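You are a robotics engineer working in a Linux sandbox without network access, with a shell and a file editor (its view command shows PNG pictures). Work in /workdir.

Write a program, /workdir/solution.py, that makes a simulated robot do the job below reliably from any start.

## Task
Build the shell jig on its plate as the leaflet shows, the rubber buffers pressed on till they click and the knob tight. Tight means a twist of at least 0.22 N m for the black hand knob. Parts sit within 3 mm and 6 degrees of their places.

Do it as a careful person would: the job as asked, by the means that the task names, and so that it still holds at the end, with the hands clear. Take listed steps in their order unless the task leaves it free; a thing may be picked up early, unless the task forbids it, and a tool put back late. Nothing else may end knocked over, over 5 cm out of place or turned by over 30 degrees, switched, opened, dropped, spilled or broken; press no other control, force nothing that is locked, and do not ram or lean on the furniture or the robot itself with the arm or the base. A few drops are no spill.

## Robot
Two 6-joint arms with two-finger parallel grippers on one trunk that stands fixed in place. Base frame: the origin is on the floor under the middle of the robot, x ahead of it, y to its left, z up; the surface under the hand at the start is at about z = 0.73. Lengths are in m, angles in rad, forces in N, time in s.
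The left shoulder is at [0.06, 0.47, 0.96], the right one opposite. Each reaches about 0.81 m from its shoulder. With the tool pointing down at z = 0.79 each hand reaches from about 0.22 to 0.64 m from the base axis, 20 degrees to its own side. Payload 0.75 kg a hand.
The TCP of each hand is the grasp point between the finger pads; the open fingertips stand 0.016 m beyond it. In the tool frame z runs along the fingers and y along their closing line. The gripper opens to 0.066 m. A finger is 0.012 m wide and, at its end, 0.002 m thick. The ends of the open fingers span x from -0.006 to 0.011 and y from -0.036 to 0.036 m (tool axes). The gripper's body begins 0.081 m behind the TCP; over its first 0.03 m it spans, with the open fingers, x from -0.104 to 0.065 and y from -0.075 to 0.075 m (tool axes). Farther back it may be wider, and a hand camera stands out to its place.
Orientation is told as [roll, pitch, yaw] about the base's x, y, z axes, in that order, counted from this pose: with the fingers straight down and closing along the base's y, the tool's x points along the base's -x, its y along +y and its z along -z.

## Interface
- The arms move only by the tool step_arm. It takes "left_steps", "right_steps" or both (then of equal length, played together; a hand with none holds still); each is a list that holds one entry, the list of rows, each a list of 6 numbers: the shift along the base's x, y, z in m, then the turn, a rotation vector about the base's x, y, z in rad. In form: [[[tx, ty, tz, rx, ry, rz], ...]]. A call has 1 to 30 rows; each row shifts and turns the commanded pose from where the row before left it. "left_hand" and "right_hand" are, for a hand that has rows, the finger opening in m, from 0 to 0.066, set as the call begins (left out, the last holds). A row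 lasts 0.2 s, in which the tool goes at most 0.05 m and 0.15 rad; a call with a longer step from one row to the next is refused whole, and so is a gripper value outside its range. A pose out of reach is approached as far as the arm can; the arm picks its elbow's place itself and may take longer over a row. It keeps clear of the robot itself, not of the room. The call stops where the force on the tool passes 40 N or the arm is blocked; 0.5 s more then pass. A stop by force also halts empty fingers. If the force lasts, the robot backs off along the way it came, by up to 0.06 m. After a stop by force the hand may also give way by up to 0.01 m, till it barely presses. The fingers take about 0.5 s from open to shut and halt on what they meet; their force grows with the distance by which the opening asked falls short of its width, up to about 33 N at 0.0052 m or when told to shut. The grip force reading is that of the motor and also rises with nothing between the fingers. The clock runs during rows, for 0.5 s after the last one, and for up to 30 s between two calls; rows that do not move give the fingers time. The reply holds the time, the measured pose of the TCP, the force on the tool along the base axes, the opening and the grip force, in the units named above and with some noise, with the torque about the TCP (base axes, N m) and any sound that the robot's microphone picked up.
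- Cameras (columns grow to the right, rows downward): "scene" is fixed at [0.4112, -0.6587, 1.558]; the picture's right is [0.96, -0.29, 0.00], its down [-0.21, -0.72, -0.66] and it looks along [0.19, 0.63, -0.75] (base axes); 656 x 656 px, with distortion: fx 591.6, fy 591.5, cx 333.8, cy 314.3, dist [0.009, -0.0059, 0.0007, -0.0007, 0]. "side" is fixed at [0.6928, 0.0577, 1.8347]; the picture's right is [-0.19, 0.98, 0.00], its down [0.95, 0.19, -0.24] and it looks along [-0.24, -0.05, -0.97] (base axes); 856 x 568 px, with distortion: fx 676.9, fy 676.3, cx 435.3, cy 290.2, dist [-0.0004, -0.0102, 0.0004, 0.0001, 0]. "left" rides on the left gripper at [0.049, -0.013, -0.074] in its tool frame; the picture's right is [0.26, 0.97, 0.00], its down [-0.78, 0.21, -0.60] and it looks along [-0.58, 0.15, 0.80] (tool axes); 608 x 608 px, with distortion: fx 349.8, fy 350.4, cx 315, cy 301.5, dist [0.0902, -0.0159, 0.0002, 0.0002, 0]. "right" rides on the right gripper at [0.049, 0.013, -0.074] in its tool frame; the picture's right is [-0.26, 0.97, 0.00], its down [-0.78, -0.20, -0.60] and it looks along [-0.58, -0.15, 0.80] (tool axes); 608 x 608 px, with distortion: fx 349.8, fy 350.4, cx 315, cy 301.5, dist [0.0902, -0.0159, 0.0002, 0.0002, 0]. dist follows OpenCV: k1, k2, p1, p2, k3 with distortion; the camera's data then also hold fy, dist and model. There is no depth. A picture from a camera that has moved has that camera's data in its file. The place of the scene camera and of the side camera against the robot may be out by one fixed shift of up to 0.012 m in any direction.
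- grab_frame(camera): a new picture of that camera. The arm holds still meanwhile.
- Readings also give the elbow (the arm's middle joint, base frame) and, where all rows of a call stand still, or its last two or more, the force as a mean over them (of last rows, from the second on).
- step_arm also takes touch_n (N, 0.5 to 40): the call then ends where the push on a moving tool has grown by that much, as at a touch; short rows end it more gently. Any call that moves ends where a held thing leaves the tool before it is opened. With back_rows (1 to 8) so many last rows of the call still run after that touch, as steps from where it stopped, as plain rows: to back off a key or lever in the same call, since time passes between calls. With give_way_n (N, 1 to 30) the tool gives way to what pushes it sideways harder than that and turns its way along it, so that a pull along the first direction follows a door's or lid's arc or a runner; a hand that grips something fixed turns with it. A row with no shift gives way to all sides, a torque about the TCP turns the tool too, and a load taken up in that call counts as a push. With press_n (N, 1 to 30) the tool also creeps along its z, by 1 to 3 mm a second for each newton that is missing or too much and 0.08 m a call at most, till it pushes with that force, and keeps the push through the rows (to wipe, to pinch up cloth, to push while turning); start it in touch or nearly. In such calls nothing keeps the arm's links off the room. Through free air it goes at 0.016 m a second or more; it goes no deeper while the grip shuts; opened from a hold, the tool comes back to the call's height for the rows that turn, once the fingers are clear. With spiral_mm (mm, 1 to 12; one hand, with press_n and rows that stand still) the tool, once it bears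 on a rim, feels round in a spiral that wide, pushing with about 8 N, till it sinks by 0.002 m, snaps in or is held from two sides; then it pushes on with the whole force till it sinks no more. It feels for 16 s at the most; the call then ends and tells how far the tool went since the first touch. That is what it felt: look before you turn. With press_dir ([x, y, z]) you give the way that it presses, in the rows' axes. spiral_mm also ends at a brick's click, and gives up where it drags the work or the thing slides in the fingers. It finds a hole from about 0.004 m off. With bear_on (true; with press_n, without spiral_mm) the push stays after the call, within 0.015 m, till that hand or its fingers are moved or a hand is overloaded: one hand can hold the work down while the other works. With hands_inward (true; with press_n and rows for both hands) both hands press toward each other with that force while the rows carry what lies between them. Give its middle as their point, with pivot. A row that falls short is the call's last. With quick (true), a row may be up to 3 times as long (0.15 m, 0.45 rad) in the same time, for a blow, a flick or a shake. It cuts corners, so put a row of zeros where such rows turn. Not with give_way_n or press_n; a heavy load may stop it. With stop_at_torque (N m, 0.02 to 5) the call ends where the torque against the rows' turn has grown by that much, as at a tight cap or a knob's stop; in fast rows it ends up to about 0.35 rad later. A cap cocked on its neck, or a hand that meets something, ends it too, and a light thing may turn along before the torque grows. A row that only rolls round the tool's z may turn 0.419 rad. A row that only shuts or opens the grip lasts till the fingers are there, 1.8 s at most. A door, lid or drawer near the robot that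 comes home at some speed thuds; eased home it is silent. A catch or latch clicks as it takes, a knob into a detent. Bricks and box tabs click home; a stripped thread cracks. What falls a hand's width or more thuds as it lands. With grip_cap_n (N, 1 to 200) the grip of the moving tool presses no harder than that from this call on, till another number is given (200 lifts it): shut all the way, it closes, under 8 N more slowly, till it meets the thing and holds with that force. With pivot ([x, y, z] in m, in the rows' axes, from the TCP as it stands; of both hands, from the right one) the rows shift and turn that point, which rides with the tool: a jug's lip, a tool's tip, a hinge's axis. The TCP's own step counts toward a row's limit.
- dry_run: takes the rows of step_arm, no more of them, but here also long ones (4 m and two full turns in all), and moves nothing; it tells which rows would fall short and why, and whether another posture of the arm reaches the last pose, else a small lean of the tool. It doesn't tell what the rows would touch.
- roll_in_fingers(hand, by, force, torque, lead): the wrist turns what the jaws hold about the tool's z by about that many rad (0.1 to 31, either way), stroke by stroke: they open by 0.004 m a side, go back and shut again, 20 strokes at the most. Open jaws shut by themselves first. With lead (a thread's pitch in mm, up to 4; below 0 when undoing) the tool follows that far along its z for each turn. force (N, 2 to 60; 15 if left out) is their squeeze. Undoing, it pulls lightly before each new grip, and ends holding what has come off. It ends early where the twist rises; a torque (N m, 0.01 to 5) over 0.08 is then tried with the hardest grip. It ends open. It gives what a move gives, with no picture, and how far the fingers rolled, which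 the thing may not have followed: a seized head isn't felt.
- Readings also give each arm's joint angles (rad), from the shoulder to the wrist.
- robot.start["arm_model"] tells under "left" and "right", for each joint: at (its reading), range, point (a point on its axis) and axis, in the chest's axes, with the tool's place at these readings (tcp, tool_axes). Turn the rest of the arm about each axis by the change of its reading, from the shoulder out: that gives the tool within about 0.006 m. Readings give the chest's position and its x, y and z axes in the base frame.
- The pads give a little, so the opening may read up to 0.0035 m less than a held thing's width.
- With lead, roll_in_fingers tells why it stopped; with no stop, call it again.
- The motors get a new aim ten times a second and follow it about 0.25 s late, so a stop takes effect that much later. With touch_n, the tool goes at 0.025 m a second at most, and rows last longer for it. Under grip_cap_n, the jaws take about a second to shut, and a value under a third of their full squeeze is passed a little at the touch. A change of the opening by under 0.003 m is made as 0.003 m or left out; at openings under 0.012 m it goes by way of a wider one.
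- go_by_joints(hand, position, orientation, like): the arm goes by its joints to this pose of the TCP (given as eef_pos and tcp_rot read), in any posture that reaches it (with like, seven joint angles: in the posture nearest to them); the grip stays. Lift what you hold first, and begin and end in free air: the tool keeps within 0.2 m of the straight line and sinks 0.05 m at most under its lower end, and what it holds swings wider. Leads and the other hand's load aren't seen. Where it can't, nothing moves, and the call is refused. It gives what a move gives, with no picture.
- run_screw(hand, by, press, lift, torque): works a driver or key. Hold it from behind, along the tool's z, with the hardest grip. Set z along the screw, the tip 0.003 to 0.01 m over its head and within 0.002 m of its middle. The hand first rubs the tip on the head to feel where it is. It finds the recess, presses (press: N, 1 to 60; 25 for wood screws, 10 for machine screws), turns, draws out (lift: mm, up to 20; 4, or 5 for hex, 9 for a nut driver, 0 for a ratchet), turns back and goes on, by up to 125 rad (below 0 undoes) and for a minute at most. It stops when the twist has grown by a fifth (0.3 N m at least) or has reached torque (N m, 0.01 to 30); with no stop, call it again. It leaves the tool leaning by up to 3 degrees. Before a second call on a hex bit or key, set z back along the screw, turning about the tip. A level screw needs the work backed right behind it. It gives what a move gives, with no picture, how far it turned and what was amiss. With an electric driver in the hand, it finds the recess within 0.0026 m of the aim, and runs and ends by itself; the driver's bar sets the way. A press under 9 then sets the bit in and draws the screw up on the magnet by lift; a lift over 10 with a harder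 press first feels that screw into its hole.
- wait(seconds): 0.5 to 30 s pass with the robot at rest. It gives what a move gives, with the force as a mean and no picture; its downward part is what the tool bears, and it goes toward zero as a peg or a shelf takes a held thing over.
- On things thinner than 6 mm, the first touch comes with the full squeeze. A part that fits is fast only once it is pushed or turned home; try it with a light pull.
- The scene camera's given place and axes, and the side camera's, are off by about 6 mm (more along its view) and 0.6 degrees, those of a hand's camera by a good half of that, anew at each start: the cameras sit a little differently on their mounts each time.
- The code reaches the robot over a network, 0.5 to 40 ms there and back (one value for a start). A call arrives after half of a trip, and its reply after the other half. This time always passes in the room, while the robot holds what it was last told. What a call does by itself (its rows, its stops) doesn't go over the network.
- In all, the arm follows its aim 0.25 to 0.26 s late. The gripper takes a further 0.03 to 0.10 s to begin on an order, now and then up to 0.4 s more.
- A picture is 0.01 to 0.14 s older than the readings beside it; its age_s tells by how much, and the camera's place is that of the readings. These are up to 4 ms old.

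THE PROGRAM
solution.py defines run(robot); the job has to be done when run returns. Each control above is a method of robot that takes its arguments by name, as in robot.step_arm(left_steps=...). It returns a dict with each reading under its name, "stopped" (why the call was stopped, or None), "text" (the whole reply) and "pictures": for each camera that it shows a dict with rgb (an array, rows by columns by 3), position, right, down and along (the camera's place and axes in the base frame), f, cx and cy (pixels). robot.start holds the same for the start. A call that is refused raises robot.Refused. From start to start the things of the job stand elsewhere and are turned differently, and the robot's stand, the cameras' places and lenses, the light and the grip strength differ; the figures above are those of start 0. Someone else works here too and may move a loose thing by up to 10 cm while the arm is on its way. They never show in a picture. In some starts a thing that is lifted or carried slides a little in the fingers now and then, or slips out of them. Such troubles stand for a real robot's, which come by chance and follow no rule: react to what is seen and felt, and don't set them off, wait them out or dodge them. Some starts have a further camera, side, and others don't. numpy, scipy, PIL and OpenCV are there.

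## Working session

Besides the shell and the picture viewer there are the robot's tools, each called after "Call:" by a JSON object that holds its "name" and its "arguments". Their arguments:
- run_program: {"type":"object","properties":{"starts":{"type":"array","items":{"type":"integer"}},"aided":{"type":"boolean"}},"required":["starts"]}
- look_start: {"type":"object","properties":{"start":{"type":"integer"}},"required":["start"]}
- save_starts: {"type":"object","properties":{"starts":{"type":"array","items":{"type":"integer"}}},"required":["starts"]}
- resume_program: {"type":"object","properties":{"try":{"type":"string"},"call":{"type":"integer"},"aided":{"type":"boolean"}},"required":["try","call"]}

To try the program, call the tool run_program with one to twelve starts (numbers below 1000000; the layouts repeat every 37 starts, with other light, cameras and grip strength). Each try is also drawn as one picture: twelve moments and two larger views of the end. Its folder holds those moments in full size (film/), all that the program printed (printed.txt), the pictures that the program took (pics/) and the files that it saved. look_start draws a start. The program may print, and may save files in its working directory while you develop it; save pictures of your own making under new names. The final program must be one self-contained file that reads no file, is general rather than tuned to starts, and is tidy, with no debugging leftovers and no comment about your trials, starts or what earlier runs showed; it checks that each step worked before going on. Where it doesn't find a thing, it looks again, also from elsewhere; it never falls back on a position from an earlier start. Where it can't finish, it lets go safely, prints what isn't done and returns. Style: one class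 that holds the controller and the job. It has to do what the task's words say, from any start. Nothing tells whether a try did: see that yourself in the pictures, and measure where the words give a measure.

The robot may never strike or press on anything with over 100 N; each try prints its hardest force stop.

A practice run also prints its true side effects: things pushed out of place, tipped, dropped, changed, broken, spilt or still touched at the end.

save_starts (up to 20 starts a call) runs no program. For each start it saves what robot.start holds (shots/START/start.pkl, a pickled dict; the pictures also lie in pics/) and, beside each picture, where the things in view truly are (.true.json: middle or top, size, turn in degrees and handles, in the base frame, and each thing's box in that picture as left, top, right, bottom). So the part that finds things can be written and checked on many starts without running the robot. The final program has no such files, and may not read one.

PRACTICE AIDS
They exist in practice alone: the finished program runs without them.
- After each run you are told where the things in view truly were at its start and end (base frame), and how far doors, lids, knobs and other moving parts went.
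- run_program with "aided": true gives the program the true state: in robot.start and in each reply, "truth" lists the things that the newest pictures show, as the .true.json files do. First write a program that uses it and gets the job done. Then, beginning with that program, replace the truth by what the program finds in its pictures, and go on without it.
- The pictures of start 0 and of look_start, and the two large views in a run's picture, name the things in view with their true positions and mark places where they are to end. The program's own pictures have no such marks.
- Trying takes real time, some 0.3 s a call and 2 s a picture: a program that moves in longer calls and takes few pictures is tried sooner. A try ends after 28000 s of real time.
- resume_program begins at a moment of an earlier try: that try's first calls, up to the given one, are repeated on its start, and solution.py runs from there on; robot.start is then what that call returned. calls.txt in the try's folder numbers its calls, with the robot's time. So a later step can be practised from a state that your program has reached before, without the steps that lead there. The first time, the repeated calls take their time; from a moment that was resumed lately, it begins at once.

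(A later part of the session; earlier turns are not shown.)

```bash
cd /workdir && awk '/PLACE 9/{f=1} f' runs/029_start159/log.txt | cut -c1-200 | head -42; echo; awk '/PLACE 9/{f=1} f' runs/029_start162/log.txt | cut -c1-200 | head -32
```

```text
[359 1791s] === PLACE 9 buffer
[362 1797s] look right im 71 score 0.82 corr [-0.3 1.1 -0.2 -0.6 -0.2 -0.8]
[362 1800s] examine True buffer [-95.8 -420.6 -0.4] tilt 92 rests False TRUE [-95.0 -421.0 -2.0] tilt 86
[362 1804s] PLAN 2s buffer [-95.8 -420.6 -0.4] tilt 92 
     take right cost 2.5 pad [0.0 0.0 8.5] rel 48 lean 44 skew 2 cam over open 32 q [-0.16  0.68  1.98  0.91  0.97  0.53] 
     put  right cost 2.5 pad [0.0 0.0 8.5] rel 48 lean 48 skew 0 cam under open 32 q [ 1.06  0.76  1.27 -0.98  0.63  1.31] at [-55.5 -0.7 109.1] tilt 0
[365 1818s] look right im 72 score 0.83 corr [-0.3 0.9 -0.8 -0.4 -0.2 -0.0]
[365 1818s]   follow True [-114.6 -19.9 -29.5 2.8 -1.0 -3.3] buffer [-93.2 -421.6 -2.7] tilt 85 TRUE [-95.0 -421.0 -2.0] tilt 86
[366 1821s]   arrive 1 to [-1.5 3.8 -1.1 -1.2 -0.4 -0.4]
[367 1823s]   arrive 1 to [0.4 -3.6 0.2 -0.7 -0.2 -0.3]
[369 1829s] picked buffer gap 0.0173
[372 1845s] look right im 73 score 0.60 corr [1.2 1.1 1.3 -1.6 -0.4 0.6]
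[372 1846s]   held 0.65 grip [-1.3 14.0 1.2 2.8 -0.1 -2.3] buffer [-65.6 -2.0 145.9] tilt 1 TRUE [-64.0 -1.0 146.0] tilt 2
[372 1846s]   peg moved [-0.1 0.3 0.3]
[377 1863s]   arrive 5 to [-1.8 -0.9 0.9 -0.1 0.9 1.5]
[380 1878s]     push 1.25 moved [-4.0 6.4 1.3 -2.3 -1.6 -5.3] F [-3.2, -5.2, 3.6] gap 0.0191
[381 1883s]     push 2.5 moved [4.5 -2.2 -3.6 0.0 -0.0 -0.1] F [-0.9, -1.1, 9.7] gap 0.0191
[381 1883s]   lower to 5.0 False calls 3 off [17.9 -14.5 -5.4 -2.7 1.4 5.2]
[383 1893s]     push 2.5 moved [2.9 -1.1 -0.7 -0.1 0.2 -0.0] F [1.0, 2.5, 10.9] gap 0.0191
[384 1898s]     push 5 moved [4.5 -0.6 1.2 -0.2 -0.2 -0.8] F [3.0, 7.3, 16.9] gap 0.0191
[384 1898s]   lower to -1.0 False calls 3 off [37.2 -31.6 0.5 -1.6 4.6 10.6]
[385 1905s]     push 8 moved [6.7 9.2 -5.1 -0.7 -0.6 -1.7] F [2.2, 3.0, 21.5] gap 0.0191
[386 1911s]     push 11 moved [2.8 38.2 -20.9 -4.0 -5.3 -15.9] F [1.6, 2.8, 20.2] gap 0.0169
[391 1928s] look right im 74 score 0.65 corr [-1.1 0.9 -0.3 -1.1 0.2 0.6]
[391 1929s]   follow False [0.0 0.0 0.0 0.0 0.0 0.0] buffer [-55.6 -0.4 119.9] tilt 0 TRUE [-55.0 -62.0 96.0] tilt 0
[396 1942s] look left im 75 score 0.63 corr [-0.1 0.6 -0.7 -0.2 0.3 -0.0]
[396 1946s]   follow False [0.0 0.0 0.0 0.0 0.0 0.0] buffer [-55.6 -0.4 119.9] tilt 0 TRUE [-55.0 -62.0 96.0] tilt 0
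[398 1953s] look left im 76 score 0.68 corr [-0.3 0.1 -0.5 -0.1 0.2 -0.1]
[398 1957s]   follow False [0.0 0.0 0.0 0.0 0.0 0.0] buffer [-55.6 -0.4 119.9] tilt 0 TRUE [-55.0 -62.0 96.0] tilt 0
[398 1957s] !!! TROUBLE the buffer is not in its place ['fill', 'fill', 'sits', 'sits']
[400 1963s] recovered
[400 1963s] === PLACE 9 buffer
[400 1963s] seek ['buffer']
[400 1963s] sought; missing []
      buffer [-142.4 -271.1 8.4] tilt 0 0.72
      buffer [-133.2 -210.9 8.4] tilt 0 0.77
[404 1977s] look right im 77 score 0.65 corr [-0.4 -1.0 0.8 -0.6 -0.0 -0.2]
[404 1985s] examine True buffer [-133.3 -210.8 8.4] tilt 0 rests True TRUE [-133.0 -210.0 8.0] tilt 0
[404 1989s] PLAN 3s buffer [-133.3 -210.8 8.4] tilt 0 
     take right cost 2.7 pad [0.0 0.0 8.5] rel 30 lean 30 skew -0 cam under open 32 q [ 0.53  0.76  1.55  0.46  1.14 -2.32] 
     put  right cost 2.1 pad [0.0 0.0 8.5] rel 30 lean 30 skew 0 cam under open 32 q [ 0.99  0.85  0.96 -0.38  0.91  0.66] at [-55.6 -0.4 109.4] tilt 0
[407 2006s] look right im 78 score 0.67 corr [-0.4 0.1 0.0 -1.6 -0.3 0.0]

[531 2634s] === PLACE 9 buffer
[534 2639s] look right im 102 score 0.73 corr [0.7 0.6 0.3 -0.7 -0.6 0.2]
[534 2641s] examine True buffer [-82.1 -353.5 8.4] tilt 0 rests True TRUE [-83.0 -353.0 8.0] tilt 0
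[534 2643s] PLAN 2s buffer [-82.1 -353.5 8.4] tilt 0 
     take right cost 3.0 pad [0.0 0.0 8.5] rel 42 lean 42 skew 0 cam under open 32 q [ 0.75  0.82  1.53 -0.63  1.28  2.36] 
     put  right cost 2.7 pad [0.0 0.0 8.5] rel 42 lean 42 skew 0 cam under open 32 q [ 1.04  0.92  0.89 -0.54  0.79  0.84] at [-56.2 -0.2 109.3] tilt 0
[537 2652s] look right im 103 score 0.81 corr [-1.5 0.9 -0.7 -0.2 -0.6 0.7]
[537 2652s]   follow True [-0.7 -0.2 -0.4 1.9 -0.4 0.0] buffer [-80.1 -353.9 8.4] tilt 0 TRUE [-83.0 -353.0 8.0] tilt 0
[538 2654s]   arrive 1 to [-1.2 -1.8 1.4 -0.1 -0.1 -0.2]
[539 2655s]   arrive 1 to [-0.3 -2.0 0.7 0.1 -1.1 -0.3]
[541 2662s] picked buffer gap 0.0164
[543 2672s] look right im 104 score 0.59 corr [-1.1 -0.8 -0.8 -0.2 0.5 -0.4]
[543 2672s]   held 0.60 grip [-0.9 -7.7 0.6 0.5 -0.2 -0.2] buffer [-61.7 2.1 146.3] tilt 1 TRUE [-62.0 2.0 146.0] tilt 0
[543 2672s]   peg moved [0.1 -0.0 0.0]
[544 2676s]   arrive 1 to [-2.6 2.9 2.0 -0.4 0.1 -0.3]
[547 2693s]     push 1.25 moved [-0.2 -1.2 1.3 -0.3 0.4 0.1] F [-0.4, -1.2, 8.1] gap 0.0186
[548 2697s]     push 2.5 moved [-5.7 0.5 3.8 -0.1 -0.4 0.0] F [-6.4, -11.8, 8.7] gap 0.0186
[548 2697s]   lower to 5.0 False calls 3 off [5.1 -15.2 3.7 -0.4 4.2 5.4]
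[550 2708s]     push 2.5 moved [-2.2 -4.3 4.7 -0.2 0.2 -0.0] F [1.5, 3.2, 10.1] gap 0.0186
[551 2712s]     push 5 moved [-7.1 -5.1 12.8 -0.3 -0.1 -0.3] F [5.5, 12.3, 15.5] gap 0.0186
[551 2712s]   lower to -1.0 False calls 3 off [3.7 -41.2 24.7 -0.3 6.4 10.9]
[552 2717s]     push 8 moved [-13.0 -5.3 15.3 -0.2 -0.4 -0.4] F [6.3, 12.9, 22.5] gap 0.0188
[553 2723s]     push 11 moved [-20.4 1.8 14.7 -1.1 -1.9 -4.8] F [4.5, 8.8, 27.4] gap 0.0176
[558 2740s] look right im 105 score 0.62 corr [-0.3 0.1 -2.5 -1.0 0.8 -0.1]
[558 2740s]   follow False [0.0 0.0 0.0 0.0 0.0 0.0] buffer [-56.2 -0.2 119.9] tilt 0 TRUE [-55.0 -63.0 96.0] tilt 0
[562 2755s] look left im 106 score 0.68 corr [-2.0 -0.4 0.1 -0.4 0.7 0.1]
[562 2756s]   follow False [0.0 0.0 0.0 0.0 0.0 0.0] buffer [-56.2 -0.2 119.9] tilt 0 TRUE [-55.0 -63.0 96.0] tilt 0
[564 2760s] look left im 107 score 0.67 corr [-2.0 -1.0 -0.7 -0.0 0.7 0.2]
[564 2762s]   follow False [0.0 0.0 0.0 0.0 0.0 0.0] buffer [-56.2 -0.2 119.9] tilt 0 TRUE [-55.0 -63.0 96.0] tilt 0
[564 2762s] !!! TROUBLE the buffer is not in its place ['fill', 'fill', 'sits', 'sits']
[566 2765s] recovered
[566 2765s] === PLACE 9 buffer
```

```bash
cd /workdir && ls && wc -l src/*.py
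```

```text
G.pkl
a1.py
a2.py
a3.py
a4.py
b1.py
b2.py
b3.py
ba.py
ba2.py
ba3.py
base.py
bufstat.py
build.py
cams.pkl
cams2.pkl
cams7.pkl
cl.py
dev.py
drv.py
e1.py
e10.py
e2.py
e3.py
e4.py
e5.py
e6.py
e7.py
e8.py
e9.py
ed.py
fing.pkl
harness.py
kin.py
l1.txt
l2.txt
lg.sh
lib0.py
m1.py
m2.py
meas.py
p1.py
p2.py
p3.py
p4.py
pics
r1.pkl
r2.pkl
runs
sh.py
shots
solution.py
sp.py
src
src_026
start0
t.py
t_fb.py
t_r30.py
t_reach.py
t_sl.py
t_stop.py
v
   152 src/c1_motion.py
   121 src/c2_room.py
   110 src/c3_look.py
   174 src/c4_parts.py
   136 src/c5_plan.py
   159 src/c6_handle.py
    70 src/c7_knob.py
   190 src/c8_job.py
   136 src/g1_shapes.py
   193 src/g2_view.py
   112 src/g3_arm.py
   146 src/g4_things.py
     9 src/g5_const.py
    84 src/g6_finding.py
   100 src/g7_grips.py
    10 src/head.py
     4 src/tail.py
  1906 total
```

```bash
cd /workdir && cat src/head.py src/g5_const.py src/g7_grips.py src/c5_plan.py
```

```text
from contextlib import suppress
from itertools import product
from types import SimpleNamespace as Record

import cv2
import numpy as np
from scipy import ndimage
from scipy.spatial import cKDTree
from scipy.spatial.transform import Rotation



# The height map: its corner and size in the board's frame, how far the hands may go ahead and to the
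# left, and the margins that it tells apart (mm).
MAP_CORNER, MAP_SIZE, BOUNDS = (-420, -680), (700, 1330), (240, 600)
MARGINS = (0, 1, 2, 3, 5, 8, 12, 16)
TABLE_TOP, TRUNK_FRONT, TRUNK_TOP = 0.73, 0.185, 0.835


# ---------------------------------------------------------------- how the parts are held
WIDTH = {'long rib': 12, 'tall rib': 12, 'low rib': 12, 'buffer': 20, 'post': 20, 'pin': 14, 'sleeve': 18,
         'strap': 26, 'knob': 37}
MASS = {'long rib': 0.15, 'tall rib': 0.12, 'low rib': 0.09, 'strap': 0.05, 'sleeve': 0.03, 'pin': 0.03, 'post': 0.03}
# Heights at which the pads may meet a small part (mm), the best one first.
PAD_HEIGHTS = {'buffer': (8.5, 10, 11.5, 7, 13), 'post': (28, 22), 'pin': (19, 22, 16), 'sleeve': (10, 12, 8, 6),
               'strap': (7.5, 9), 'knob': (16, 18, 14)}
FULL_GRIP, LIGHT_GRIP, SLIPPING_GRIP = 200, 8, 18
# How far a part may sit from where it was taken, and how far if it has slid, as a twist about the pads.
GRIP_SPREAD = np.diag([0.012, 0.02, 0.012, 0.001, 0.0005, 0.001]) ** 2
SLID_SPREAD = np.diag([0.008, 0.1, 0.008, 0.004, 0.0004, 0.004]) ** 2


def grips(kind, rib):
    """The ways to hold a part: the hand's pose in the part's frame, and what speaks against each."""
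    if kind in PAD_HEIGHTS:
        pads = [((x, 1.1 * (kind == 'knob'), z), 0.3 * k + abs(x) / 10) for k, z in enumerate(PAD_HEIGHTS[kind])
                for x in ((0, -12, 12) if kind == 'strap' else (0,))]
        leans = {'strap': range(-48, 49, 6), 'knob': range(-174, 181, 6)}.get(kind, [15, 21, 27, *range(0, 181, 6)])
    else:
        frame, solid = rib.solids[0]
        face = np.flip(solid.grid[len(solid.grid) // 2], 0)
        inside = cv2.distanceTransform(face.astype(np.uint8), cv2.DIST_L2, 3) * solid.size * 1000
        pads, leans = [], range(-50, 51, 5)
        for x, deep in product(range(-72, 73, 6), (17, 25, 33, 41)):
            column = inside[:, int((x / 1000 - solid.low[0]) / solid.size)]
            row = np.argmax(column > 0) + int(deep / 1000 / solid.size)
            if row < len(column) and column[row] > 6.5:
                pads.append(((x, 0, (solid.high[1] - row * solid.size) * 1000), abs(x) / 20 + 3 * (17 / deep) ** 2 - 0.5))
    found = [Record(H=pose(R, np.array(pad) / 1000 - R @ PAD), cost=cost, force=FULL_GRIP, perch=False) for pad, cost in pads
             for R in (tool_axes(0, np.radians(lean), roll) for lean in leans for roll in (0, np.pi))]
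    return found + perch_grips() if kind == 'buffer' else found


def perch_grips():
    """Grips high on a buffer and near the pads' edge, which leave the hand most room behind the jig.
    With a light squeeze the buffer also stays wedged between fingers that are tipped sideways."""
    return [Record(H=pose(R, np.array([0, -0.05 * wedge, 14]) / 1000 - R @ (PAD + 0.0015 * EX)), cost=2 + abs(wedge) / 4,
                   force=LIGHT_GRIP if wedge else FULL_GRIP, perch=True)
            for wedge, lean in product((0, -12, 12), range(18, 39, 2))
            for R in [turn(EX * np.radians(wedge)) @ tool_axes(0, np.radians(lean))]]


def likenesses(kind):
    """The turns of a part that make no difference to it."""
    count = {'strap': 1, 'knob': 5}.get(kind, 72 if kind == 'buffer' else 36 if kind in PAD_HEIGHTS else 2)
    spins = [pose(turn(EZ * 2 * np.pi * k / count)) for k in range(count)]
    if kind in SAME_BOTH_WAYS:
        spins += [spin @ pose(turn(EX * np.pi), EZ * LOOKS[kind][2] / 500) for spin in spins]
    return spins


def strain(arm, hands, shift):
    """What speaks against the postures for these poses of a hand, each with a shift: joints near their limits,
    above all a stretched elbow, and a twisted wrist."""
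    hands = np.array(hands)
    hands[:, :3, 3] += shift - arm.error[BASE]
    q = joints_for(arm.side, hands) - arm.error[ZERO]
    spare = np.maximum(np.minimum(q - LOWEST, HIGHEST - q), 0)
    cost = 2 * np.maximum(1 - spare / 0.3, 0).sum(1) + 1.2 / (spare[:, 2] + 0.16) + 0.3 * np.abs(q[:, [3, 5]]).sum(1)
    return np.where(spare.min(1) < 0.035, np.inf, cost)


# ---------------------------------------------------------------- the leaflet
BACK_OFF, HOVER = 0.035, 0.02
PERCH, PERCH_SKEWS, LYING_SKEWS = 0.005, np.radians(range(-18, 19, 2)), np.radians((0, -12, 12, -22, 22))
PITCH, KNOB_OPENING, KNOB_STEP = 0.00125, 0.054, np.radians(12)
# The twists (N m) that tell a knob that is down and one that is tight, with room for the wrist's friction.
SEATED_TWIST, TIGHT_TWIST = 0.21, 0.43
# By how much the fingers may be opened wider than a part (mm), and what speaks against that and against a tight margin.
SPARES = {12: 0, 7: 1, 4: 2.5}
CRAMPED = {-1: np.inf, 0: np.inf, 1: 4, 2: 1.8, 3: 0.7}
# What a stop on the mat is worth in such terms, and where on the board no part should be left while the jig grows.
STOP_COST = 4
BUILDING_SITE = (-105, 240, -150, 200)


def place(kind, at, entries=(), points=((0, 0, 0),), heading=0.0, host=None):
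    """Where a part goes (mm, on the board or on the part at the place `host`), how high above that it meets
    each mouth that it has to enter, and which of its points must be in line there."""
    return Record(kind=kind, T=pose(turn(EZ * heading), np.array(at) / 1000), entries=np.array(entries) / 1000,
                  points=np.array(points) / 1000, host=host, part=None, done=False)


def leaflet():
    """The places of all parts, in the order in which they are filled."""
    tab, slots = ((-60, 0, -10), (60, 0, -10)), ((-SLOT_X, 0, 0), (SLOT_X, 0, 0))
    long_ribs = [place('long rib', (x, 0, PLATE_TOP), [10], tab, np.pi / 2) for x in (SLOT_X, -SLOT_X)]
    cross_ribs = [place(kind, (0, y, PLATE_TOP), [top, 54.6], slots)
                  for kind, y, top in (('tall rib', 0, 130), ('low rib', -RIB_Y, 113), ('low rib', RIB_Y, 113))]
    buffers = [place('buffer', (x, 0, SHELF[cross_ribs[k].kind]), [10], host=cross_ribs[k])
               for x in (PEG_X, -PEG_X) for k in (1, 0, 2)]
    return long_ribs + cross_ribs + buffers + [
        place('post', (0, POST_Y, PLATE_TOP - 10), [10]),
        place('sleeve', (0, STUD_Y, PLATE_TOP), [STUD_HIGH]),
        place('pin', (0, PIN_Y, PLATE_TOP - 10), [10]),
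        place('strap', (0, STUD_Y - 3.5, PLATE_TOP + 18), [STUD_HIGH - 18], ((3.5, 0, 0), (-24.6, 0, 0)), np.pi / 2),
        place('knob', (0, STUD_Y, PLATE_TOP + 30), [STUD_HIGH - 30])]


    # ------------------------------------------------------------ choosing grips
    def holds(self, part, T, rise, up=EZ, perch=None, host=None, skews=(0,)):
        """For each arm and grip, the easiest way to hold a part that stands at T, and on its way `up` from
        there by `rise`. Part and hand may be turned by one of the `skews`: sideways to perch a buffer
        on a peg, else about the vertical, as a lying part is when the fingers close on it."""
        kind, found = part.kind, {}
        self.chart(without=part)
        skins = {spare: hand_skin((WIDTH[kind] + spare) / 1000) for spare in SPARES}
        sparse = thinned(skins[min(SPARES)], 0.012)
        upright = [T @ like for like in likenesses(kind)]
        about = T[:3, 3] - 0.002 * EZ if perch else middle(part)
        ways = np.array([nudged(way, np.r_[(unit(np.cross(way[:3, 1], EZ)) if perch else EZ) * skew, 0, 0, 0], about)
                         for way in upright for skew in skews])
        tipped = np.tile(np.square(skews), len(upright))
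        for arm, (k, grip) in product(self.arms, enumerate(self.grips[kind])):
            if perch not in (None, grip.perch):
                continue
            hands = ways @ grip.H
            usable = np.nonzero((hands[:, 2, 2] < -0.55) & (np.abs(hands[:, 2, 1]) < 0.5))[0]
            if not len(usable):
                continue
            costs = grip.cost + 2 * (1 + hands[:, 2, 2]) + 4 * np.abs(hands[:, 2, 1]) + 40 * tipped
            costs[usable] += np.maximum(*(strain(arm, hands[usable], high * up) for high in (0, rise)))
            usable = usable[costs[usable] < np.inf]
            best = Record(cost=np.inf)
            for n in sorted(usable[self.free(hands[usable], sparse)], key=lambda n: costs[n]):
                for spare, narrow in SPARES.items():
                    if costs[n] + narrow < best.cost:
                        total = costs[n] + narrow + CRAMPED.get(self.room(apply(hands[n], skins[spare])), 0)
                        if total < best.cost and self.room(apply(hands[n], skins[spare] - BACK_OFF * EZ)) > 0:
                            best = Record(cost=total, arm=arm, H=grip.H, force=grip.force, T=ways[n], up=up, perch=perch,
                                          host=host, upright=upright[n // len(skews)], opening=(WIDTH[kind] + spare) / 1000)
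            if best.cost < np.inf:
                found[arm.side, k] = best
        return found

    def target(self, place):
        return (place.host.part if place.host else self.board).T @ place.T

    def holds_at(self, part, place):
        """The ways to bring a part to a place. A buffer comes in aslant, clear of its rib's crown;
        on a peg that the arms hardly reach it is only perched."""
        T = self.target(place)
        if not len(place.entries):
            return self.holds(part, T, HOVER)
        if place.kind == 'knob':
            return self.strokes(part, T)
        host = place.host and place.host.part
        up = EZ + 0.2 * unit((T - host.T)[:3, 3] * (1, 1, 0)) if host else EZ
        found = self.holds(part, T, place.entries[0] + 0.01, up, False, host)
        if host and min((hold.cost for hold in found.values()), default=np.inf) > 5:
            found.update(self.holds(part, shifted(T, (PERCH + 0.001) * EZ), 0.015, up, True, host, PERCH_SKEWS))
        return found

    def strokes(self, knob, T):
        """For each arm and grip, the easiest stroke with the knob at T, of one to three fifths of a turn."""
        self.chart(without=knob)
        skin, found = hand_skin(KNOB_OPENING), {}
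        ways = [T @ pose(turn(-EZ * k * KNOB_STEP)) for k in range(30)]
        for arm, (k, grip) in product(self.arms, enumerate(self.grips['knob'])):
            if -grip.H[2, 2] > 0.85:
                costs = strain(arm, ways @ grip.H, 0.012 * EZ)
                for n in np.nonzero(costs < np.inf)[0]:
                    costs[n] += CRAMPED.get(self.room(apply(ways[n] @ grip.H, skin)), 0)
                cost, n, steps = min((np.roll(costs, -n)[:steps + 1].max() + 24 / steps, n, steps)
                                     for n in range(30) for steps in (6, 12, 18))
                if cost < np.inf:
                    found[arm.side, k] = Record(cost=cost + grip.cost + 30 * (1 + grip.H[2, 2]), arm=arm, H=grip.H, T=ways[n],
                                                force=FULL_GRIP, up=EZ, perch=False, host=None, opening=KNOB_OPENING,
                                                angle=steps * KNOB_STEP)
        return found

    def free_spots(self, part):
        """Free spots on the mat (mm): one that both arms reach, and for each arm one where it can turn the part over."""
        spots = np.array([(x, y, 0) for x in range(-140, 61, 20) for y in range(-380, 181, 10) if x < -130 or y < -235])
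        at = apply(self.board.T, spots / 1000)
        others = [apply(body.T, body.shape.outline) for body in self.loose() if body is not part] + [at[:1] + EZ]
        crowded = 8 * np.maximum(0.06 + 0.025 * (part.kind == 'strap') - cKDTree(np.vstack(others)).query(at)[0], 0)
        far = np.array([np.linalg.norm((at - shoulder)[:, :2], axis=1) for shoulder in SHOULDER.values()])
        return spots[np.argmin([far.max(0) + crowded, *np.abs(far - 0.38) + 2 * crowded], axis=1)]

    def stops(self, part, lying):
        """Places on the mat where a part can be put down, to be taken anew."""
        spots = self.free_spots(part)
        if not lying:
            return [place(part.kind, spot, heading=heading) for spot in spots
                    for heading in (np.arange(6) * np.pi / 3 if part.kind == 'strap' else [0])]
        stops, centre = [], LOOKS[part.kind][2] * EZ
        for spot, k in product(spots[1:], range(8 * (part.kind != 'strap'))):
            R = turn(EZ * k * np.pi / 4) @ turn(EX * np.pi / 2)
            stops.append(place(part.kind, spot - R @ centre - 1000 * part.shape.outline[:, 1].min() * EZ, points=[centre]))
            stops[-1].T[:3, :3] = R
        return stops

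    def next_move(self, part, goals):
        """The first move on the easiest way to one of the places `goals`: the hold to take the part by,
        the place to put it, and the hold there."""
        def easiest(holds, nodes):
            return min(((node.rest + holds[key].cost + node.weight * node.holds[key].cost + part.shunned.get(key, 0), key, node)
                        for node in nodes for key in holds.keys() & node.holds.keys()),
                       key=lambda link: link[0], default=(np.inf, None, None))

        here = self.holds(part, part.T, 0.04, skews=LYING_SKEWS if abs(part.T[2, 2]) < 0.4 else (0,))
        nodes = [Record(place=goal, holds=holds, rest=0.0, weight=2) for goal, holds in goals]
        least = 2 * min((hold.cost for node in nodes for hold in node.holds.values()), default=np.inf)
        for lying in (False, True) if here and least < np.inf and part.kind in LOOKS else ():
            if easiest(here, nodes)[0] < least + (4 if lying else 2) * STOP_COST + 2:
                break
            more = [Record(place=stop, holds=self.holds_at(part, stop), rest=np.inf, weight=1) for stop in self.stops(part, lying)]
            nodes += more
            for node in more + more:
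                node.rest = easiest(node.holds, nodes)[0] + STOP_COST
        cost, key, node = easiest(here, nodes)
        if cost == np.inf:
            raise RuntimeError('there is no way to get at the %s' % part.kind)
        part.shunned[key] = part.shunned.get(key, 0) + 1
        return here[key], node.place, node.holds[key]

    def fingertip_pose(self, part, spot):
        """The easiest way for an arm to set its shut fingertips on a spot of a part: arm, hand pose, point of touch."""
        self.chart(without=part)
        skin, best = hand_skin(0), Record(cost=np.inf)
        for arm, aside, lean, roll in product(self.arms, np.radians(range(-60, 61, 10)), np.radians(range(0, 46, 5)),
                                              np.radians((0, -45, 45, -90, 90))):
            R = tool_axes(heading_to(arm.side, spot) + aside, lean, roll)
            tip = TIP + TIP_SIZE * np.clip(-4 * R[2], -1, 1)
            T = pose(R, spot - R @ tip)
            cost = 4 * lean ** 2 + abs(aside) + strain(arm, [T], HOVER * EZ)[0]
            if cost < best.cost:
                cost += 2 * CRAMPED.get(self.room(apply(T, skin) - 0.003 * EZ), 0)
            if cost < best.cost:
                best = Record(cost=cost, arm=arm, T=T, tip=tip)
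        if best.cost == np.inf:
            raise RuntimeError('no finger gets onto the %s' % part.kind)
        return best.arm, best.T, best.tip
```

```bash
cd /workdir && cat src/c6_handle.py
```

```text
    # ------------------------------------------------------------ taking and setting
    def follow(self, view, part, usual, unusual):
        """Lay a part that is not held on its edges in a view. False if they are not there."""
        fit, _ = find_again(view, part, self.bodies, middle(part), usual, unusual)
        if fit.score > 0.38:
            part.T = fit.motion @ part.T
        return fit.score > 0.38

    def pick(self, part, hold):
        arm = hold.arm
        part.T = hold.upright
        ahead = inverse(part.T) @ hold.T @ hold.H
        away = -(part.T @ ahead)[:3, 2]
        back = self.approach(arm, part.T @ ahead, BACK_OFF * away, hold.opening)
        if not self.follow(self.look(arm), part, FOLLOWING_SPREAD[part.rests], GUESS_SPREAD[part.rests]):
            raise RuntimeError('the %s is no longer where it was' % part.kind)
        self.arrive(arm, shifted(part.T @ ahead, back - 0.016 * away), 0.012 * away, within=0.0015)
        self.arrive(arm, part.T @ ahead, 0.014 * away, within=0.0013)
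        self.set_fingers(arm, 0, grip_cap_n=hold.force)
        if not -0.0055 < arm.gap - WIDTH[part.kind] / 1000 < 0.0035:
            raise RuntimeError('the fingers did not close on the %s' % part.kind)
        pad = pose(p=apply(hold.H, PAD))
        off = twist_between(inverse(self.hand(arm)) @ part.T @ pad, inverse(hold.H) @ pad)
        arm.held, arm.grip = part, nudged(inverse(hold.H), off * (0, 1, 0, 1, 0, 1), PAD)
        arm.taken, arm.load, part.fixed = arm.grip, MASS.get(part.kind, 0.01), False
        arm.source = Record(**{**vars(hold), 'T': part.T @ ahead @ inverse(hold.H), 'gap': arm.gap})
        self.shift(arm, 0.03 * EZ)

    def observe(self, hold):
        """Find where the hand truly is, how the part sits in it, and how the rib stands that it is to go on."""
        view = self.look(hold.arm)
        if self.see_held(hold.arm, view) < (0.25 if hold.arm.held.kind in LOOKS else 0.35):
            raise RuntimeError('the %s is not to be seen in the hand' % hold.arm.held.kind)
        if hold.host:
            peg = hold.upright[:3, 3]
            fit = align(view, [hold.host], self.bodies, peg, HOST_SPREAD, 3)
            if fit.score > 0.38:
                hold.host.T = fit.motion @ hold.host.T
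                hold.T, hold.upright = (shifted(T, apply(fit.motion, peg) - peg) for T in (hold.T, hold.upright))

    def has_slid(self, arm):
        """Whether a small part has slid so far that the pads may lose it."""
        moved = twist_between(arm.grip @ arm.source.H @ pose(p=PAD), pose(p=PAD))
        return arm.held.kind in LOOKS and np.linalg.norm(moved * (0.02, 0.02, 0.02, 1, 1, 1)) > 0.0055

    def is_caught(self, arm):
        """Whether a held buffer has taken hold of its peg, which swells it."""
        return arm.held.kind == 'buffer' and (self.clicked or arm.gap > arm.source.gap + 0.0012)

    def push(self, arm, point, force, steps=3):
        """Bear down at a point with a force, little by little."""
        lead = torques(arm.side, arm.q, point, -force * EZ) / STIFFNESS
        slack = arm.q + usual_lag(arm.side, arm.q, np.sign(lead) * (np.abs(lead) > 0.002), arm.load)
        self.send(arm, [chain(arm.side, slack + lead * k / steps)[0] for k in range(1, steps + 1)], pause=2)

    def press(self, arm, point, forces):
        """Bear down at a point of the hand, harder and harder, till there is a click."""
        for force in forces:
            if not self.clicked and np.linalg.norm(self.reading[arm.side + '_contact_force']) < 32:
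                self.push(arm, apply(self.hand(arm), point), force, 4)
        self.ease(arm)

    def ease(self, arm):
        """Take a push off."""
        self.send(arm, between(arm.aim, self.slack(arm), 0.02))

    def height(self, arm, target, points):
        return (apply(arm.held.T, points) - apply(target, points))[:, 2].mean()

    def lower(self, arm, target, height, points, force, short):
        """Let a held part down to a height over its target, if need be with a push. False if it stays `short` of that."""
        left = self.height(arm, target, points) - height
        if left > short:
            self.shift(arm, -left * EZ, step=0.003 + 0.03 * left)
        for share in (0.5, 1):
            if self.height(arm, target, points) - height > short:
                self.push(arm, apply(arm.held.T, points).mean(0), share * force)
        return self.height(arm, target, points) - height <= short

    def hand_for(self, hold):
        """The hand's pose that has the held part at its place. To perch a part, the hand keeps the turn that was planned."""
        T = pose((hold.T @ hold.H @ hold.arm.grip)[:3, :3], hold.T[:3, 3]) if hold.perch else hold.T
        return T @ inverse(hold.arm.grip)

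    def hover(self, hold, height):
        self.travel(hold.arm, shifted(self.hand_for(hold), height * EZ + HOVER * hold.up))
        self.observe(hold)

    def enter(self, hold, entry, depth, points):
        """Lead a held part some depth into a mouth that it meets at the height `entry`. The way in is first
        rehearsed in the air. After a miss the part is looked at anew."""
        arm, back = hold.arm, (0.01 + depth) * hold.up
        for attempt, wide in enumerate((0, 0, 0.0011, 0.0011, 0.0011, 0.002, 0.002, 0.002)):
            if self.has_slid(arm):
                raise RuntimeError('the %s has slid in the fingers' % arm.held.kind)
            aside = wide * (EX * np.cos(2.1 * attempt + (attempt > 4)) + EY * np.sin(2.1 * attempt + (attempt > 4)))
            mouth = shifted(self.hand_for(hold), aside + entry * EZ)
            self.arrive(arm, shifted(mouth, 0.005 * hold.up), back, apply(arm.grip, points))
            self.come_in(arm, shifted(mouth, -depth * hold.up), back, apply(arm.grip, points).mean(0))
            for force in (2.5, 6):
                if self.lower(arm, hold.T, entry - depth, points, force, depth / 2) or self.is_caught(arm):
                    return
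                if self.height(arm, hold.T, points) > entry - 0.001:
                    break
            self.shift(arm, HOVER * hold.up)
            self.observe(hold)
        raise RuntimeError('the %s does not go in' % arm.held.kind)

    def put(self, hold, entries, points):
        """Bring a held part over its place, lead it through the mouths on its way and let it down."""
        arm, target = hold.arm, hold.T
        self.hover(hold, max(entries, default=0))
        if not len(entries):
            self.arrive(arm, shifted(self.hand_for(hold), 0.004 * EZ), 0.012 * EZ, apply(arm.grip, points), 0.0015)
        for entry in entries:
            if entry < entries[0] - 2 * HOVER:
                self.lower(arm, target, entry + HOVER, points, 3, 0.004)
                self.observe(hold)
            self.enter(hold, entry, min(entry, 0.005), points)
        return self.lower(arm, target, -0.001, points, 5 if len(entries) else 2, 0.001)

    def release(self, arm, opening):
        """Open the fingers and draw them back."""
        self.ease(arm)
        self.set_fingers(arm, opening)
        arm.held, arm.load = None, 0.0
        self.shift(arm, -BACK_OFF * self.hand(arm)[:3, 2])

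    def perch(self, hold, points):
        """Set a buffer on a peg's tip and let it go. The finger that it then leans on stands it up, and it slides down."""
        arm, hold.T = hold.arm, shifted(hold.T, -0.001 * EZ)
        self.hover(hold, 0)
        self.enter(hold, 0.01 - PERCH, 0.01 - PERCH, points)
        self.ease(arm)
        self.set_fingers(arm, 0.025)
        arm.held, arm.load, hand = None, 0.0, self.hand(arm)
        lower = -np.sign(hand[2, 1]) * hand[:3, 1]
        beside = (apply(hand, TIP) + lower * arm.opening / 2 - hold.upright[:3, 3]) @ unit(lower * (1, 1, 0))
        inward = unit(lower * (1, 1, 0)) * (0.011 - beside) * (abs(hand[2, 1]) > 0.1)
        self.glide(arm, shifted(hand, inward + 0.006 * EZ), shifted(hand, inward + 0.016 * EZ), step=0.003)
        self.shift(arm, -HOVER * hand[:3, 2])

    def press_home(self, part):
        """Press on a part's top with the shut fingertips of the arm that does so best, and tell which that was."""
        def top():
            return apply(part.T, part.shape.outline[:, 2].max() * EZ)

        arm, T, tip = self.fingertip_pose(part, top())
        back = self.approach(arm, T, HOVER * EZ, 0.035)
        self.follow(self.look(arm), part, SEATED_SPREAD, SEATED_SPREAD)
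        self.set_fingers(arm, 0, grip_cap_n=FULL_GRIP)
        T = shifted(T, top() - apply(T, tip))
        self.arrive(arm, shifted(T, 0.005 * EZ), 0.015 * EZ, [tip], 0.001)
        self.come_in(arm, shifted(T, -0.003 * EZ), 0.015 * EZ, tip)
        self.press(arm, tip, (3, 7, 10, 13, 16) if part.kind == 'buffer' else (3, 7))
        self.glide(arm, shifted(T, back))
        self.set_fingers(arm, 0.035)
        return arm
```

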